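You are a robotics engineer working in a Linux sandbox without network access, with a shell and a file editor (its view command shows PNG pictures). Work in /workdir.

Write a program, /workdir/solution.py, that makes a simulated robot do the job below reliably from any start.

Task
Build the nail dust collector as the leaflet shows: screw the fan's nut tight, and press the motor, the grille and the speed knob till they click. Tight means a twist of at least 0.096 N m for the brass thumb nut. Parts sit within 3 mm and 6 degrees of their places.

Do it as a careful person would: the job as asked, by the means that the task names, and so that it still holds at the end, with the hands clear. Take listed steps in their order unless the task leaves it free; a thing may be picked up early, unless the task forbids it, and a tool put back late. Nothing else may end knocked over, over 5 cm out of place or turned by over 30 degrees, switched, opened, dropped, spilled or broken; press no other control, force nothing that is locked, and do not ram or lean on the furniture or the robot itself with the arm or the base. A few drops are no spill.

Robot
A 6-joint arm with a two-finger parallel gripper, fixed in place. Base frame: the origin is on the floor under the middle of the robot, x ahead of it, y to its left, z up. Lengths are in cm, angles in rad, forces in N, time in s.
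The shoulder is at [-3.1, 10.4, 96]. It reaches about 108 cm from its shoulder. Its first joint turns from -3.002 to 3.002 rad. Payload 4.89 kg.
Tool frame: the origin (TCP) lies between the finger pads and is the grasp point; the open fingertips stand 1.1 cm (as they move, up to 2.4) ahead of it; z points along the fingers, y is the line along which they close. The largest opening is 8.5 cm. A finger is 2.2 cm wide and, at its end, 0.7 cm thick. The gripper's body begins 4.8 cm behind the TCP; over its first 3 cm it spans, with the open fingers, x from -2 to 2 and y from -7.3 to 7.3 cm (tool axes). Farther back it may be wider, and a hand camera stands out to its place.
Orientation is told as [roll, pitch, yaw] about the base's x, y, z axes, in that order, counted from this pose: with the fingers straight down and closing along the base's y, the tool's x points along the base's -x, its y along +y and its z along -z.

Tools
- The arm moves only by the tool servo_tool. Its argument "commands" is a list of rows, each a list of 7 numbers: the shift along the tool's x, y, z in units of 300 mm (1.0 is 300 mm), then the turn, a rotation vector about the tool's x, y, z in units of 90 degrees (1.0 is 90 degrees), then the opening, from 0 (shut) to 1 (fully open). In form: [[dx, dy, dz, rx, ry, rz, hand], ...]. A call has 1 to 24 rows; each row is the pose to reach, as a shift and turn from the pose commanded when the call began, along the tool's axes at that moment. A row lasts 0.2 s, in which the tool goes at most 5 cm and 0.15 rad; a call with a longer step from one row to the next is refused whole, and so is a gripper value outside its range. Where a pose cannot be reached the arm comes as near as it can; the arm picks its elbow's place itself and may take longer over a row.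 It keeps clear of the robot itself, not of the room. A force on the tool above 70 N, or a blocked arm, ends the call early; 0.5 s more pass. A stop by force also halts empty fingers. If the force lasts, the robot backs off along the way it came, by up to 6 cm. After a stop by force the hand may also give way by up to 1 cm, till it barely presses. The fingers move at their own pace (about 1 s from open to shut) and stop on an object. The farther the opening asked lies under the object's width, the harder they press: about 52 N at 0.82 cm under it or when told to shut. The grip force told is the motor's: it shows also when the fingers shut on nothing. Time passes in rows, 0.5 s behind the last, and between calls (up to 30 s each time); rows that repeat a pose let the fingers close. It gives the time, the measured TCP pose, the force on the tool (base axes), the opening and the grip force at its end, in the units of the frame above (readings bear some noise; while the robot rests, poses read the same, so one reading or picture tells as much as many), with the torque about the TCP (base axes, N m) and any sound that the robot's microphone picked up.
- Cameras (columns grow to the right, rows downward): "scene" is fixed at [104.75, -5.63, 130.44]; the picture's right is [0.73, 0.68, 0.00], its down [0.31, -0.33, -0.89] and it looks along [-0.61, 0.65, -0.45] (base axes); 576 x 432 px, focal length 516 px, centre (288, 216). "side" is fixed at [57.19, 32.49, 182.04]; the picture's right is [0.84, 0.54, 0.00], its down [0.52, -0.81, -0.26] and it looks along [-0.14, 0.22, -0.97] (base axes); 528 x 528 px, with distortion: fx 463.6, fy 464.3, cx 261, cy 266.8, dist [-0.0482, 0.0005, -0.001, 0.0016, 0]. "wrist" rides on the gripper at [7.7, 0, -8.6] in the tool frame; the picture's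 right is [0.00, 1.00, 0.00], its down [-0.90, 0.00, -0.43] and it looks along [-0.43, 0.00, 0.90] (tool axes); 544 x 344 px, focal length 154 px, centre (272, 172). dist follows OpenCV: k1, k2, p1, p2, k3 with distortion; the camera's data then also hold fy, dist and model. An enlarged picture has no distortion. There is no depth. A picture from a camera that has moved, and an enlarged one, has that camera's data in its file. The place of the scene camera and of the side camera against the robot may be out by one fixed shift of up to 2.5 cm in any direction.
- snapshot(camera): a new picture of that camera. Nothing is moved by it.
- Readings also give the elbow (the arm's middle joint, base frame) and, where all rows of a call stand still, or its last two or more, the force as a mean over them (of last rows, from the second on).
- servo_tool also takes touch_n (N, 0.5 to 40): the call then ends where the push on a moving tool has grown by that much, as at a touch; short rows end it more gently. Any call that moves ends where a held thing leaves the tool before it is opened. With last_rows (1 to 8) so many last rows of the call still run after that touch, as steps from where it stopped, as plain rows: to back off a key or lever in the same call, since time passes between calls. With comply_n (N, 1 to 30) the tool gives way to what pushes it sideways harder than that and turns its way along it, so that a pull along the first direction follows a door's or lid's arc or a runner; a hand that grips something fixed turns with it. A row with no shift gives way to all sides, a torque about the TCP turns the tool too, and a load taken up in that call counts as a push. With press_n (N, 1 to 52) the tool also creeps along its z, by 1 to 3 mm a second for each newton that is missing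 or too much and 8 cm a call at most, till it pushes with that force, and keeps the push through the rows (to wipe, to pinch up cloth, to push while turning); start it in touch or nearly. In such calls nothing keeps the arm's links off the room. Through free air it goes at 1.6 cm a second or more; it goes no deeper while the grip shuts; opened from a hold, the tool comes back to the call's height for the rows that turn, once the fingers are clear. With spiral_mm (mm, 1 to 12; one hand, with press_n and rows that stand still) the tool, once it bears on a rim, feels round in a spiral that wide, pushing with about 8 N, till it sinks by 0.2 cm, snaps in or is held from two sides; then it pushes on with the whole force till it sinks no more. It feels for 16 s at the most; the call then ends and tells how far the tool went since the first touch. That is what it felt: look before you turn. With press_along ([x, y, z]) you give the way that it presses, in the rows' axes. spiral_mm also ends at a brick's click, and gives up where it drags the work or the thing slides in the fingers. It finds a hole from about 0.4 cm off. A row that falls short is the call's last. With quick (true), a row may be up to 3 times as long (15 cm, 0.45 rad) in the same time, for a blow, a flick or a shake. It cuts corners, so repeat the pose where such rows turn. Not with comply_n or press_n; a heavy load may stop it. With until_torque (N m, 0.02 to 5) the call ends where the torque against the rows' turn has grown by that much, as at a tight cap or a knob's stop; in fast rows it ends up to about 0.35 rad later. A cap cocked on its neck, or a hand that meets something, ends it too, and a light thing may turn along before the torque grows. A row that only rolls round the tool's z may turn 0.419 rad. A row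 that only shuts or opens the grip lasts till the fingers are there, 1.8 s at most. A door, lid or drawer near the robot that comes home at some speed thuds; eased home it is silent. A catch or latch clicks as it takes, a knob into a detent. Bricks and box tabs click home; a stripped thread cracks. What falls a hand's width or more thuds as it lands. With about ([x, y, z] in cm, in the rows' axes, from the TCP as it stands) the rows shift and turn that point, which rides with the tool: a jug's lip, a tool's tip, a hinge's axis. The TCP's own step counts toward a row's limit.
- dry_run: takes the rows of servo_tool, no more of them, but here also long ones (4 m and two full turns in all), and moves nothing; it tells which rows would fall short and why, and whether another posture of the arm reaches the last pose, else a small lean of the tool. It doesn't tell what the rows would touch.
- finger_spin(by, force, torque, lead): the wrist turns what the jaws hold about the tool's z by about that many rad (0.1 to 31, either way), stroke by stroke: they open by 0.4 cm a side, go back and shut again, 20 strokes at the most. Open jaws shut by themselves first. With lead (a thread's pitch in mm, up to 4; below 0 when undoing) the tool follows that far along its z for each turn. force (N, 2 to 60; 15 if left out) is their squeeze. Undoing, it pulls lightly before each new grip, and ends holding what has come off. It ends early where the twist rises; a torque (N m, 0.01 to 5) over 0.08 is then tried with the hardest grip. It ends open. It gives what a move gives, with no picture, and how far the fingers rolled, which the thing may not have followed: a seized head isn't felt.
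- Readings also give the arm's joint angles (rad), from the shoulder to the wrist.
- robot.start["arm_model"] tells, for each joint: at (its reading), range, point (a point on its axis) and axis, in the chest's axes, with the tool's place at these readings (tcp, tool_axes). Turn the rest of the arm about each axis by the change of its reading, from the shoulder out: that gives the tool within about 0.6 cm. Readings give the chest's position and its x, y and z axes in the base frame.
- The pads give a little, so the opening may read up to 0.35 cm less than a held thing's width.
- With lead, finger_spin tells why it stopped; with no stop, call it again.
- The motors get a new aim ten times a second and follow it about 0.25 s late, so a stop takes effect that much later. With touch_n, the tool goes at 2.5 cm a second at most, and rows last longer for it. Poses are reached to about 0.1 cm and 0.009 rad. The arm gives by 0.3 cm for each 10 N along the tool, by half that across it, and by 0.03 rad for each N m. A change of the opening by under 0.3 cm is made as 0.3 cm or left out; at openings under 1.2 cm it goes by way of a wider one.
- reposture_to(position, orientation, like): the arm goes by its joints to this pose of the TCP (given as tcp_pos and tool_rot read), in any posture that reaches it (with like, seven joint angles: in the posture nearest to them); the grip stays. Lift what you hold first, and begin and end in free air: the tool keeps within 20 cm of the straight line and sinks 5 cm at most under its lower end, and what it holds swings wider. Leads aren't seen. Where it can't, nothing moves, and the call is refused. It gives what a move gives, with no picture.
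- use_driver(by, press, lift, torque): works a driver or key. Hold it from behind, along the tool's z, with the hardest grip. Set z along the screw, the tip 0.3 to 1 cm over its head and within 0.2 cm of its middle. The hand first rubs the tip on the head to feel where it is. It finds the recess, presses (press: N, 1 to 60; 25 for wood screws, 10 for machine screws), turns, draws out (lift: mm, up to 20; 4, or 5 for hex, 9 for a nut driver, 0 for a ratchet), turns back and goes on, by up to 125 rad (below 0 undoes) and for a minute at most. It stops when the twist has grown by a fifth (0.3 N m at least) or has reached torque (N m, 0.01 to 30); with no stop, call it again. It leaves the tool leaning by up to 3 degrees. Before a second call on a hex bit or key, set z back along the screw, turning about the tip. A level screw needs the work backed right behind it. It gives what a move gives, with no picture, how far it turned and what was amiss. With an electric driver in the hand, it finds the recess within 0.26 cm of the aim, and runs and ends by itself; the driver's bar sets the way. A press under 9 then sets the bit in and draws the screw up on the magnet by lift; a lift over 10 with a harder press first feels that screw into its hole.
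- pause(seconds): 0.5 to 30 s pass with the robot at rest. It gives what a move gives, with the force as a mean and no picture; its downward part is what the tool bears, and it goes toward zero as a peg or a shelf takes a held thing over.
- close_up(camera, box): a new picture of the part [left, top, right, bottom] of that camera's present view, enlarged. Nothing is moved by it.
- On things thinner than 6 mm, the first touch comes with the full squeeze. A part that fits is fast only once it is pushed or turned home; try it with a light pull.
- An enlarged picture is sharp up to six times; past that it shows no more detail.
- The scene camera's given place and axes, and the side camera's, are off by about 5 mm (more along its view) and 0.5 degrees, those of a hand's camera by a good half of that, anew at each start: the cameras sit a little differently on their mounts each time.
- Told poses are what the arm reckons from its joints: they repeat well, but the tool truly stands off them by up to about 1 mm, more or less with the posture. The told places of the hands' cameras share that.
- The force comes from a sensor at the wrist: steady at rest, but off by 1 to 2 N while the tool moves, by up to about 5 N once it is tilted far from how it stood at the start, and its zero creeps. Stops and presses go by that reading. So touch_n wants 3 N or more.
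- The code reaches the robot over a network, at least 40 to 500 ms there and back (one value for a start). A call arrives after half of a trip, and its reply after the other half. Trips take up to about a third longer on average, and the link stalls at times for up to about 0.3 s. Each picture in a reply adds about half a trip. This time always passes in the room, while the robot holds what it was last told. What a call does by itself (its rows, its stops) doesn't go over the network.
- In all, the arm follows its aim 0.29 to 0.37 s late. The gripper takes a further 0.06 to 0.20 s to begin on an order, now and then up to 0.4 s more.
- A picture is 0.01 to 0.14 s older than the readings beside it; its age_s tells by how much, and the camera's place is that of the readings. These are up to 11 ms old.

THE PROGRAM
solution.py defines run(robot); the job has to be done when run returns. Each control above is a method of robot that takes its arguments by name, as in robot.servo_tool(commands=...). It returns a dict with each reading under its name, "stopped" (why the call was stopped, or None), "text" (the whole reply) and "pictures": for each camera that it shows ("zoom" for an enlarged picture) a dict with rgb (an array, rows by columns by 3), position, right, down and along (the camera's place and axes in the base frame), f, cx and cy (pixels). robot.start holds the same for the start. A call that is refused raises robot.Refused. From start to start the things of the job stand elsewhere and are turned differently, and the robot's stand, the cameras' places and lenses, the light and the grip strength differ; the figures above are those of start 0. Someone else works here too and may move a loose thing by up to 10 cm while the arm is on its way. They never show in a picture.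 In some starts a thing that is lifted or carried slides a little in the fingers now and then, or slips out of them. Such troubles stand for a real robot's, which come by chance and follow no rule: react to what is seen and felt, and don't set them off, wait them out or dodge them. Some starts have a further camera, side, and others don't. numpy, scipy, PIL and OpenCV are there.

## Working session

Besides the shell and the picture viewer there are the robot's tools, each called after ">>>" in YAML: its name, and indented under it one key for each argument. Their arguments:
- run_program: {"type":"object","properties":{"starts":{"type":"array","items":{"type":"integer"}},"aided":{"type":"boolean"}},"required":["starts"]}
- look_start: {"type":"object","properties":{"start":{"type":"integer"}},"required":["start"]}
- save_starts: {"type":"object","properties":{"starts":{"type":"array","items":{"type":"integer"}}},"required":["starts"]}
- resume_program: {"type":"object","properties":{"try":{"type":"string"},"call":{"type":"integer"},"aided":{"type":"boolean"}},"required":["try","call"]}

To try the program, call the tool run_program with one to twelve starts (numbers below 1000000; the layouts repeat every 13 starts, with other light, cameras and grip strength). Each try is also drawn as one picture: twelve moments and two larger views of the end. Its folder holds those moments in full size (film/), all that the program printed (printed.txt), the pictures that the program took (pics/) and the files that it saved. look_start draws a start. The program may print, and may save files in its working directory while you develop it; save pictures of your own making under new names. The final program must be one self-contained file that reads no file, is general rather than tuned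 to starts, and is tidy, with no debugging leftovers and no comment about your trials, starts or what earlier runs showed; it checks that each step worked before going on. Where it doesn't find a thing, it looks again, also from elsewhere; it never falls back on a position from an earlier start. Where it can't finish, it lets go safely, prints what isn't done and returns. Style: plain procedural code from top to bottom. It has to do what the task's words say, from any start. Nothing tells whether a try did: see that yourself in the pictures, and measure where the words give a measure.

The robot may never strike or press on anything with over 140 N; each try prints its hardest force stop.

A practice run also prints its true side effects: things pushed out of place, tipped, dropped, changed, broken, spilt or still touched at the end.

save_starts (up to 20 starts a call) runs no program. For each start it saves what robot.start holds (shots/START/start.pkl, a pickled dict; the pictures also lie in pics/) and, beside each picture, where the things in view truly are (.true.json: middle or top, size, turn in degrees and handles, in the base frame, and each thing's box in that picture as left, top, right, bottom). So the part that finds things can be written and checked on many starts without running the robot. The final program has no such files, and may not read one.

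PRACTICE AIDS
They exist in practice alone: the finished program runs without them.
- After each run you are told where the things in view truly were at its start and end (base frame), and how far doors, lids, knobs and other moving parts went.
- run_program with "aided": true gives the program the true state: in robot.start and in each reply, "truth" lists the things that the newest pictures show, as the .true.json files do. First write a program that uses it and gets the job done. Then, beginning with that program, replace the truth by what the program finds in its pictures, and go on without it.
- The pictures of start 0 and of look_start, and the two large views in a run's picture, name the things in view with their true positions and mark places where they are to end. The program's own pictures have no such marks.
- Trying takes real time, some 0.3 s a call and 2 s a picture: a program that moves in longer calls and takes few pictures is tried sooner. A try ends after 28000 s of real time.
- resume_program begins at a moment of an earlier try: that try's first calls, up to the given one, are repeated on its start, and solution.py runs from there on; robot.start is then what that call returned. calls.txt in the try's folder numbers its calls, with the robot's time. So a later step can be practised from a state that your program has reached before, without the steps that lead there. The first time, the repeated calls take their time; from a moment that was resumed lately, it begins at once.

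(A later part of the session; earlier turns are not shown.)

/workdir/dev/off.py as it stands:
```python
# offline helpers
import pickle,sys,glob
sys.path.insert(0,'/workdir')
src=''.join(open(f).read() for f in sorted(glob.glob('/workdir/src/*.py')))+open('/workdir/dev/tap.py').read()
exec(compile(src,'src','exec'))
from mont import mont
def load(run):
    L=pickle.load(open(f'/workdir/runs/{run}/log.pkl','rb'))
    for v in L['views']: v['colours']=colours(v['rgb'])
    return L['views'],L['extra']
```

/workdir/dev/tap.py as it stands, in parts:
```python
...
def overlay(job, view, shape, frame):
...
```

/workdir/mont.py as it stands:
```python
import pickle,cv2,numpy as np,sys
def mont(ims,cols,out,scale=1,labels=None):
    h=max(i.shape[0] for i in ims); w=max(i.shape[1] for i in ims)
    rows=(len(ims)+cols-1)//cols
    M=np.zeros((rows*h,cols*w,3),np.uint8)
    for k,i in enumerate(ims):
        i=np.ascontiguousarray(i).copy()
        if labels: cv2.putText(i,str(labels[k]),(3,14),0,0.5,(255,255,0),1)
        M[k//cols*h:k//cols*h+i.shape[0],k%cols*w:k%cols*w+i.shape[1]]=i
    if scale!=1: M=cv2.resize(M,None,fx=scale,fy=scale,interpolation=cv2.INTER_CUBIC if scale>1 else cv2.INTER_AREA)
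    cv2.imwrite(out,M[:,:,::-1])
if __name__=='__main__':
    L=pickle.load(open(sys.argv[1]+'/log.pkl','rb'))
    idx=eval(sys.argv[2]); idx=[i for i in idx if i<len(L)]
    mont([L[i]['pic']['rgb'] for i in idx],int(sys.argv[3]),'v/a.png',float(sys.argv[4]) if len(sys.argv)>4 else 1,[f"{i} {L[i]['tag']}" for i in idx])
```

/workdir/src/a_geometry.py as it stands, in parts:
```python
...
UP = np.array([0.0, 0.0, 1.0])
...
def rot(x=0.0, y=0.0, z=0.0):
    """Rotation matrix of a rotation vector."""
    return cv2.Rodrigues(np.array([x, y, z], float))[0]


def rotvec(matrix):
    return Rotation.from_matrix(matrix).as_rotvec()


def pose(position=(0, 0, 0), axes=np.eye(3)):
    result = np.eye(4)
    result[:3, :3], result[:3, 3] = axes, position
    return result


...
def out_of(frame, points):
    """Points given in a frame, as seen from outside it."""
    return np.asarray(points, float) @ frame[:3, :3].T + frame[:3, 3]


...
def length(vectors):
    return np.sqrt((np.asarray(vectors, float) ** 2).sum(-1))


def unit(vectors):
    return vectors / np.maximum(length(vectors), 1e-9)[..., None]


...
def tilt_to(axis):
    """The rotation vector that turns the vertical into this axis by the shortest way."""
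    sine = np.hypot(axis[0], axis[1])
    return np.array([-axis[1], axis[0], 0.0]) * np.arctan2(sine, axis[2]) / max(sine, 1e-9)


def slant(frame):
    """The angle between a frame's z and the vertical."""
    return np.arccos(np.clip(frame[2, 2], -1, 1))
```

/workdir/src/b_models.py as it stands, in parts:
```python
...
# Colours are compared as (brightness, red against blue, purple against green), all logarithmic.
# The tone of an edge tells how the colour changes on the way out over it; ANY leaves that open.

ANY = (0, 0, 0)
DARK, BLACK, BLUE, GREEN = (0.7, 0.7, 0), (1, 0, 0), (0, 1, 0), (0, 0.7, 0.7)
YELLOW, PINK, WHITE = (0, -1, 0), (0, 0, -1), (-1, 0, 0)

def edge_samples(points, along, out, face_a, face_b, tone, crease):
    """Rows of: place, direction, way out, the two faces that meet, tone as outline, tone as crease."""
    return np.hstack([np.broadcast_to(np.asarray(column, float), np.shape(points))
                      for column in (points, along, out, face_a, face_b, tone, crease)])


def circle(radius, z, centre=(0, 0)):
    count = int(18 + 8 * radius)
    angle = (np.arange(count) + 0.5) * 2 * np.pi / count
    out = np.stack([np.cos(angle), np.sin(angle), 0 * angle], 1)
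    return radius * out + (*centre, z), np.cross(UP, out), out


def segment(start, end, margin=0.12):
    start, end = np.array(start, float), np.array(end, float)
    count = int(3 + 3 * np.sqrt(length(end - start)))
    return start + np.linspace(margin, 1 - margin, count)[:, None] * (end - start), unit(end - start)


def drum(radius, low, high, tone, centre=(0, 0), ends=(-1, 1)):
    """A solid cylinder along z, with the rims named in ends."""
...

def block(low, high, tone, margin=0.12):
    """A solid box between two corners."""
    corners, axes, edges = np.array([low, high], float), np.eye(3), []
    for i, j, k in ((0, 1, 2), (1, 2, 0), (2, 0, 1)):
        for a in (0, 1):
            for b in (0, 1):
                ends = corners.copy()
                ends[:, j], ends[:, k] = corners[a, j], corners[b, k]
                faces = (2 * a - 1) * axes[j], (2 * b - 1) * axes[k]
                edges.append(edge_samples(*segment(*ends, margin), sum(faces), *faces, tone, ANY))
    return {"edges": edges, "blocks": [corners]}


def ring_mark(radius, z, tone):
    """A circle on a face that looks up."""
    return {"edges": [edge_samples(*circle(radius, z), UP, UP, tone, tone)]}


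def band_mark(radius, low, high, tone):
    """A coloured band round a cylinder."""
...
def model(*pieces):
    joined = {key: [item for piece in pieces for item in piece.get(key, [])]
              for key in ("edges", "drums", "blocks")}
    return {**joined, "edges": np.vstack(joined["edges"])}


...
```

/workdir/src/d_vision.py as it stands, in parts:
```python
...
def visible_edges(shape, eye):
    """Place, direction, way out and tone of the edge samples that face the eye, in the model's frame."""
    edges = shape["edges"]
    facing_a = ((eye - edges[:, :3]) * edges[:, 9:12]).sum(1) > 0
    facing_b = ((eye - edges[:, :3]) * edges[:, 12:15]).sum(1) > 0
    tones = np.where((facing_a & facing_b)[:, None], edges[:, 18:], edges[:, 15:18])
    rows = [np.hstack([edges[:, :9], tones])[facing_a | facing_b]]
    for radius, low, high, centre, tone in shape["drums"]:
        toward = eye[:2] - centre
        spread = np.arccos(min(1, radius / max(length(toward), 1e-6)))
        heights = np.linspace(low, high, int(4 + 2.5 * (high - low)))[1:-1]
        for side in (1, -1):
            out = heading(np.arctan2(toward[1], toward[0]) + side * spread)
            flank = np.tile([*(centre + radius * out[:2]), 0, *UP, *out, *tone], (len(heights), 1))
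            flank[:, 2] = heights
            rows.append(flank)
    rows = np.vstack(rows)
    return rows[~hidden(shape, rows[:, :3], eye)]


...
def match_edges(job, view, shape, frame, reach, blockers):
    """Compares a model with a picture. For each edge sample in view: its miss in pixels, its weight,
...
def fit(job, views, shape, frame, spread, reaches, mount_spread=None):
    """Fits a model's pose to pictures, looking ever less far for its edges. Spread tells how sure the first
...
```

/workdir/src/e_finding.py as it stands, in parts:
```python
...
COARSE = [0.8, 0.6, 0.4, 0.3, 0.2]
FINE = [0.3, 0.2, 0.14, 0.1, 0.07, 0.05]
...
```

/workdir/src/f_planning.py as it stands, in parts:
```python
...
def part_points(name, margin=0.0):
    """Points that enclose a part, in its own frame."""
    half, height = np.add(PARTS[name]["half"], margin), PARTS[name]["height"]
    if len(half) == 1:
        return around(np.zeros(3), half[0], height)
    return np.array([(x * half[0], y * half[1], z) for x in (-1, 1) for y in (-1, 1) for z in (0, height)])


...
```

View /workdir/v/a.png

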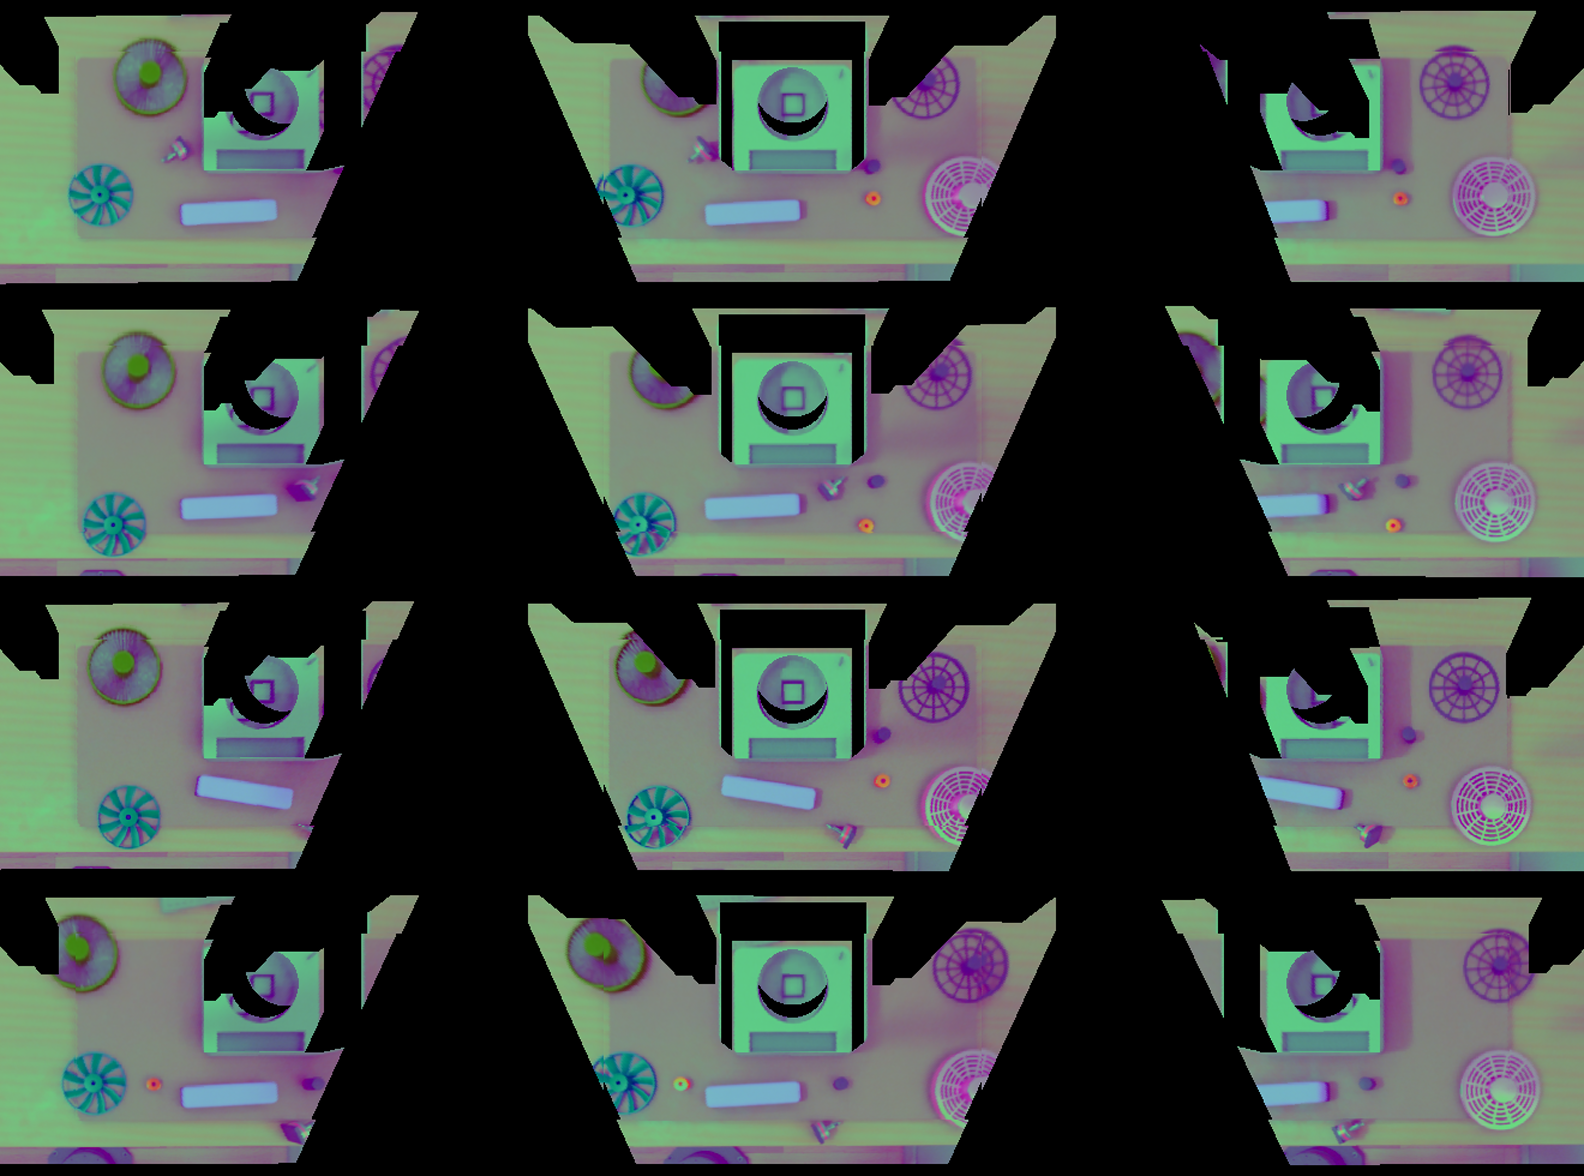

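```bash
cd /workdir && cat > /tmp/t8.py <<'EOF'
exec(open('/workdir/dev/off.py').read())
ims=[]
V,E=load('011_start0')
for n,ph in (('wheel','pre'),('filter','pre'),('grille','pre'),('knob','pre')):
    ims.append([v for v in V if v.get('name')==n and v.get('phase')==ph][-1]['rgb'])
V,E=load('012_start23'); ims.append([v for v in V if v.get('name')=='wheel'][0]['rgb'])
V,E=load('012_start20'); ims.append([v for v in V if v.get('name')=='motor'][0]['rgb'])
mont(ims,2,'/workdir/v/a.png',1.5)
EOF
python3 /tmp/t8.py
```

```text
(no output)
```

View /workdir/v/a.png

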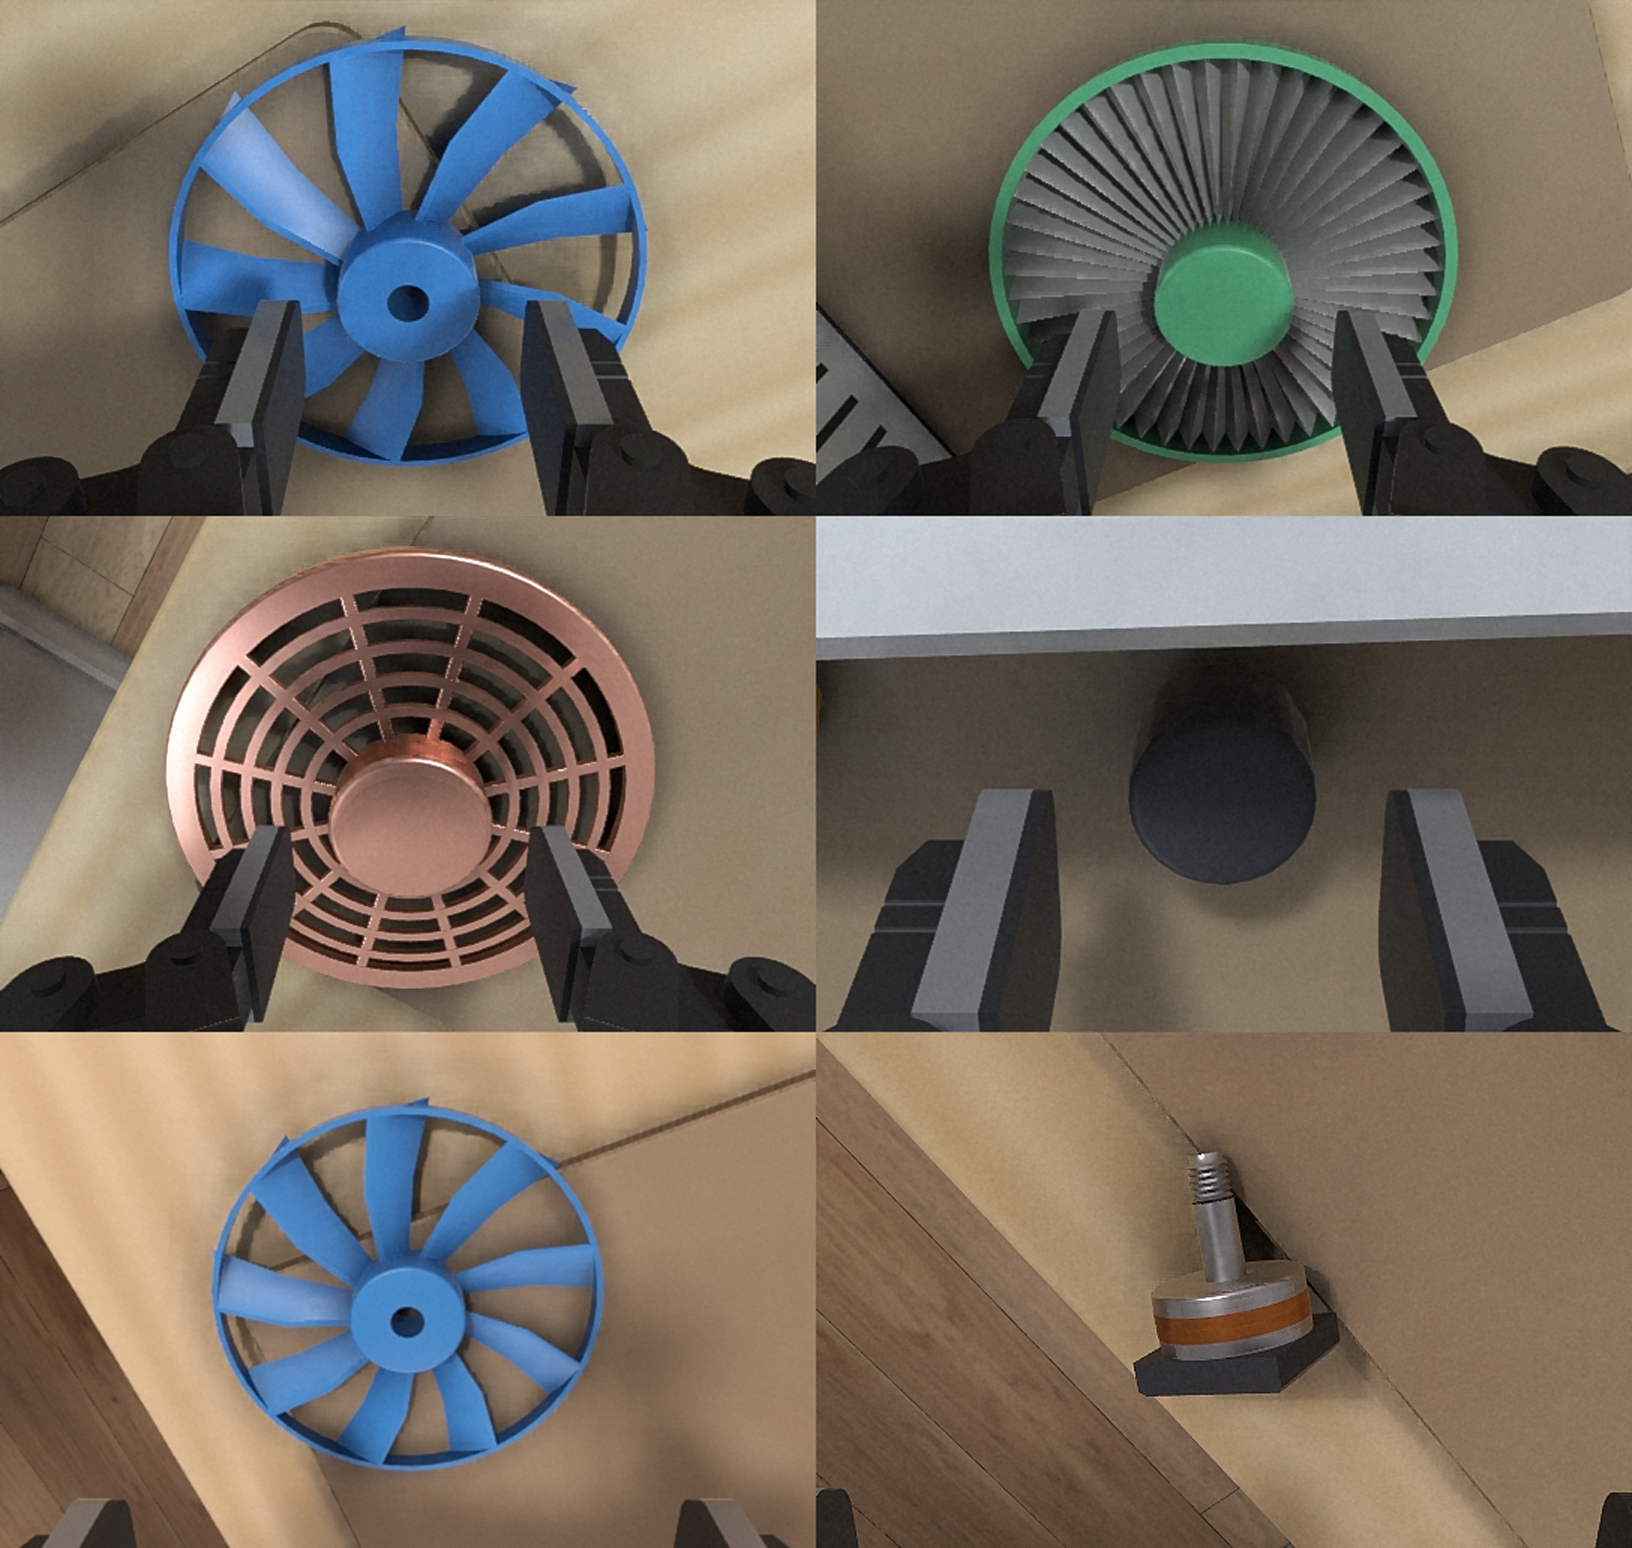

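```bash
cd /workdir && python3 - <<'EOF'
s=open('src/b_models.py').read()
s=s.replace('''def edge_samples(points, along, out, face_a, face_b, tone, crease):
    """Rows of: place, direction, way out, the two faces that meet, tone as outline, tone as crease."""
    return np.hstack([np.broadcast_to(np.asarray(column, float), np.shape(points))
                      for column in (points, along, out, face_a, face_b, tone, crease)])
''','''def edge_samples(points, along, out, face_a, face_b, tone, crease, rounding=0.0):
    """Rows of: place, direction, way out, the two faces that meet, tone as outline, tone as crease, rounding."""
    columns = [np.broadcast_to(column, np.shape(points)) for column in (points, along, out, face_a, face_b, tone, crease)]
    return np.hstack([*columns, np.full((len(points), 1), rounding)])
''')
s=s.replace('''def block(low, high, tone, margin=0.12):
    """A solid box between two corners."""
    corners, axes, edges = np.array([low, high], float), np.eye(3), []''','''def hoop(inner, outer, low, high, tone):
    """A slim ring along z, through which one can see."""
    edges = []
    for radius, side in ((inner, -1), (outer, 1)):
        for z, end in ((low, -1), (high, 1)):
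            points, along, out = circle(radius, z)
            edges.append(edge_samples(points, along, side * out + end * UP, side * out, end * UP, tone, NONE))
    return {"edges": edges}


def block(low, high, tone, rounding=0.0):
    """A solid box between two corners, with its edges rounded by this radius."""
    corners, axes, edges = np.array([np.add(low, rounding), np.subtract(high, rounding)]), np.eye(3), []
    crease = NONE if rounding else ANY''')
s=s.replace("edges.append(edge_samples(*segment(*ends, margin), sum(faces), *faces, tone, ANY))","edges.append(edge_samples(*segment(*ends), sum(faces), *faces, tone, crease, rounding))")
s=s.replace('''# The tone of an edge tells how the colour changes on the way out over it; ANY leaves that open.

ANY = (0, 0, 0)''','''# The tone of an edge tells how the colour changes on the way out over it. ANY leaves that open,
# and NONE marks an edge that does not show.

ANY, NONE = (0, 0, 0), (np.nan,) * 3''')
s=s.replace('''def segment(start, end, margin=0.12):''','''def segment(start, end):''').replace("np.linspace(margin, 1 - margin, count)","np.linspace(0.12, 0.88, count)")
open('src/b_models.py','w').write(s)
s=open('src/d_vision.py').read()
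s=s.replace('''    tones = np.where((facing_a & facing_b)[:, None], edges[:, 18:], edges[:, 15:18])
    rows = [np.hstack([edges[:, :9], tones])[facing_a | facing_b]]
''','''    tones = np.where((facing_a & facing_b)[:, None], edges[:, 18:21], edges[:, 15:18])
    bulge = unit(np.cross(eye - edges[:, :3], edges[:, 3:6]))
    bulge *= edges[:, 21:] * np.sign((bulge * edges[:, 6:9]).sum(1, keepdims=True))
    rows = [np.hstack([edges[:, :3] + bulge, edges[:, 3:9], tones])[(facing_a | facing_b) & np.isfinite(tones[:, 0])]]
''')
open('src/d_vision.py','w').write(s)
EOF
cat > dev/dims.py <<'EOF'
exec(open('/workdir/dev/off.py').read()); exec(open('/workdir/dev/truth.py').read())
N=np.negative
B={
'wheel':(lambda ri,ro,lo,hi,hr,ht,br,bt: model(hoop(ri,ro,lo,hi,BLUE),drum(hr,.65,ht,ANY,ends=(1,)),ring_mark(br,bt,BLACK)),[4.87,5.02,.6,.85,1.47,1.5,.38,1.5]),
'guard':(lambda ri,ro,lo,hi,a,b,hr,ht: model(hoop(ri,ro,lo,hi,DARK),hoop(a,b,lo,hi,DARK),drum(hr,.25,ht,DARK,ends=(1,))),[5.4,6.0,0,.25,3.15,3.4,1.2,1.5]),
'filter':(lambda ro,lo,hi,ri,hr,ht: model(drum(ro,lo,hi,GREEN),ring_mark(ri,hi,N(GREEN)),drum(hr,hi,ht,GREEN,ends=(1,))),[6.0,0,1.15,5.68,1.74,2.35]),
'grille':(lambda ro,lo,hi,ri,zi,hr,ht: model(drum(ro,lo,hi,PINK),ring_mark(ri,zi,BLACK),drum(hr,1.1,ht,ANY,ends=(1,))),[6.55,.7,1.05,5.75,1.1,2.1,2.2]),
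'nut':(lambda r,lo,hi,br,bt: model(drum(r,lo,hi,YELLOW),ring_mark(br,bt,BLACK)),[1.09,0,1.1,.4,1.1]),
'knob':(lambda r,lo,hi: model(drum(r,lo,hi,DARK)),[1.07,0,1.87]),
'pad':(lambda a,b,h,c,d,lo,t,r: model(block((-a,-b,0),(a,b,h),DARK),block((-c,-d,lo),(c,d,t),PINK,r)),[7.45,1.65,.8,7.5,1.7,.7,2.5,.5]),
'motor':(lambda f,fh,r,t,br,b0,b1,sr,st,tr,tt: model(block((-f,-f,0),(f,f,fh),DARK),drum(r,fh,t,ANY,ends=(1,)),band_mark(br,b0,b1,YELLOW),drum(sr,t,st,ANY,ends=()),drum(tr,st,tt,ANY,ends=(1,))),[1.5,.7,1.48,1.87,1.5,1.02,1.49,.36,3.44,.29,4.3]),
}
def groups(name):
    G=[]
    for run in sorted(glob.glob('/workdir/runs/012_start*/log.pkl'))+['/workdir/runs/011_start0/log.pkl']:
        V,E=load(run.split('/')[-2]); job={'mount':E['mount'],'housing':E['H']}
        vs=[v for v in V if v.get('name')==name and v.get('phase') in('loose','pre')][:3]
        F=vs[0]['F'].copy(); T=vs[0].get('T')
        if T and T['tilt']>1 and not(name=='motor' and T['tilt']<93): continue
        low=out_of(F,part_points(name) if slant(F)<1 else [(0,0,0)])[:,2].min()-(0 if slant(F)<1 else 1.5)-E['H'][2,3]
        lev=E['H'][2,3]+(-6.2 if low>-6.6 else -7.0)
        if slant(F)<1: F=pose([*F[:2,3],lev],rot(*-tilt_to(F[:3,2]))@F[:3,:3])
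        else: F[2,3]=lev+1.5
        F,q=fit(job,vs,B[name][0](*B[name][1]),F,[.3,.3,0,0,0,.05],COARSE[2:]+FINE)
        G.append([job,vs,F])
    return G
def score(name,p,G):
    sh=B[name][0](*p); s=[]
    for g in G:
        F,_=fit(g[0],g[1],sh,g[2],[.3,.3,0,0,0,.05],[.07,.05])
        for v in g[1]:
            m,w,_=match_edges(g[0],v,sh,F,.05,v['blockers']); s.append(((w>.1)*np.exp(-(m/1.3)**2)).mean() if len(m) else 0)
    return np.mean(s)
for name in sys.argv[1:]:
    G=groups(name); p=np.array(B[name][1],float); best=score(name,p,G); s0=best
    for d in (.08,.08,.04,.04,.02,.02,.01):
        for i in range(len(p)):
            for sg in (1,-1):
                while True:
                    q=p.copy(); q[i]+=sg*d; s=score(name,q,G)
                    if s>best+4e-4 and abs(q[i]-B[name][1][i])<.5: best,p=s,q
                    else: break
        for g in G: g[2]=fit(g[0],g[1],B[name][0](*p),g[2],[.3,.3,0,0,0,.05],FINE)[0]
    sh=B[name][0](*p); r=[]
    for g in G:
        F,q=fit(g[0],g[1],sh,g[2],[.5,.5,.5,.1,.1,.1],FINE); r.append([F[2,3]-g[2][2,3],length(rotvec(F[:3,:3]@g[2][:3,:3].T)[:2]),q])
    print(name,len(G),round(s0,3),round(best,3),np.round(p,2).tolist(),'dz,tilt,q',np.mean(r,0),np.std(r,0),flush=True)
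EOF
(OMP_NUM_THREADS=1 python3 dev/dims.py wheel guard nut knob > /tmp/d1.txt 2>&1 &) ; OMP_NUM_THREADS=1 python3 dev/dims.py filter grille pad motor; sleep 5; cat /tmp/d1.txt
```

```text
filter 11 0.614 0.827 [6.07, 0.49, 1.1, 5.68, 1.72, 2.35] dz,tilt,q [0.011 0.005 0.918] [0.019 0.002 0.016]
grille 7 0.596 0.783 [6.64, 0.55, 0.92, 5.79, 0.98, 2.11, 2.22] dz,tilt,q [-0.015  0.003  0.874] [0.026 0.001 0.016]
pad 12 0.535 0.621 [7.39, 1.66, 0.82, 7.5, 1.7, 0.38, 2.5, 0.46] dz,tilt,q [0.041 0.015 0.727] [0.214 0.008 0.052]
motor 11 0.616 0.66 [1.5, 0.7, 1.49, 1.89, 1.53, 1.03, 1.49, 0.39, 3.56, 0.29, 4.34] dz,tilt,q [0.021 0.005 0.785] [0.033 0.002 0.038]
wheel 10 0.321 0.741 [5.05, 5.25, 0.38, 0.56, 1.51, 1.45, 0.42, 1.5] dz,tilt,q [-0.008  0.003  0.84 ] [0.031 0.002 0.034]
guard 12 0.452 0.66 [5.42, 6.01, 0.02, 0.25, 3.31, 3.32, 1.17, 1.38] dz,tilt,q [-0.009  0.004  0.746] [0.033 0.004 0.037]
nut 10 0.554 0.713 [1.13, 0.02, 1.02, 0.41, 1.1] dz,tilt,q [-0.004  0.011  0.842] [0.028 0.005 0.091]
knob 12 0.718 0.722 [1.07, 0.0, 1.85] dz,tilt,q [0.002 0.012 0.838] [0.027 0.007 0.047]
```

```bash
cd /workdir && sed -i 's/\[5.4,6.0,0,.25,3.15,3.4,1.2,1.5\]/[5.42,6.01,0.02,.25,3.3,3.58,1.17,1.38]/; s/\[6.0,0,1.15,5.68,1.74,2.35\]/[6.07,0.55,1.1,5.68,1.72,2.35]/; s/\[7.45,1.65,.8,7.5,1.7,.7,2.5,.5\]/[7.5,1.7,.75,7.5,1.7,.5,2.5,.6]/' dev/dims.py && cat >> dev/dims.py <<'EOF'
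    if name=='pad':
        print(np.round(r,2).tolist())
        mont([overlay(g[0],v,sh,g[2]) for g in G[:3] for v in g[1][:2]],2,'/workdir/v/a.png',1.5)
EOF
(OMP_NUM_THREADS=1 python3 dev/dims.py guard filter > /tmp/d1.txt 2>&1 &) ; OMP_NUM_THREADS=1 python3 dev/dims.py pad; sleep 25; cat /tmp/d1.txt
```

```text
pad 12 0.435 0.591 [7.42, 1.62, 0.7, 7.53, 1.7, 0.26, 2.58, 0.6] dz,tilt,q [0.033 0.015 0.696] [0.214 0.013 0.035]
[[-0.04, 0.01, 0.72], [-0.08, 0.01, 0.66], [-0.03, 0.01, 0.69], [-0.06, 0.01, 0.71], [-0.04, 0.05, 0.75], [0.01, 0.01, 0.72], [-0.0, 0.01, 0.68], [-0.02, 0.04, 0.66], [-0.05, 0.01, 0.74], [-0.04, 0.0, 0.68], [0.01, 0.01, 0.72], [0.74, 0.01, 0.62]]
guard 12 0.716 0.749 [5.42, 6.01, 0.02, 0.24, 3.3, 3.62, 1.17, 1.38] dz,tilt,q [-0.009  0.004  0.839] [0.034 0.004 0.036]
filter 11 0.83 0.843 [6.07, 1.03, 1.1, 5.68, 1.72, 2.35] dz,tilt,q [0.011 0.005 0.927] [0.02  0.002 0.019]
```

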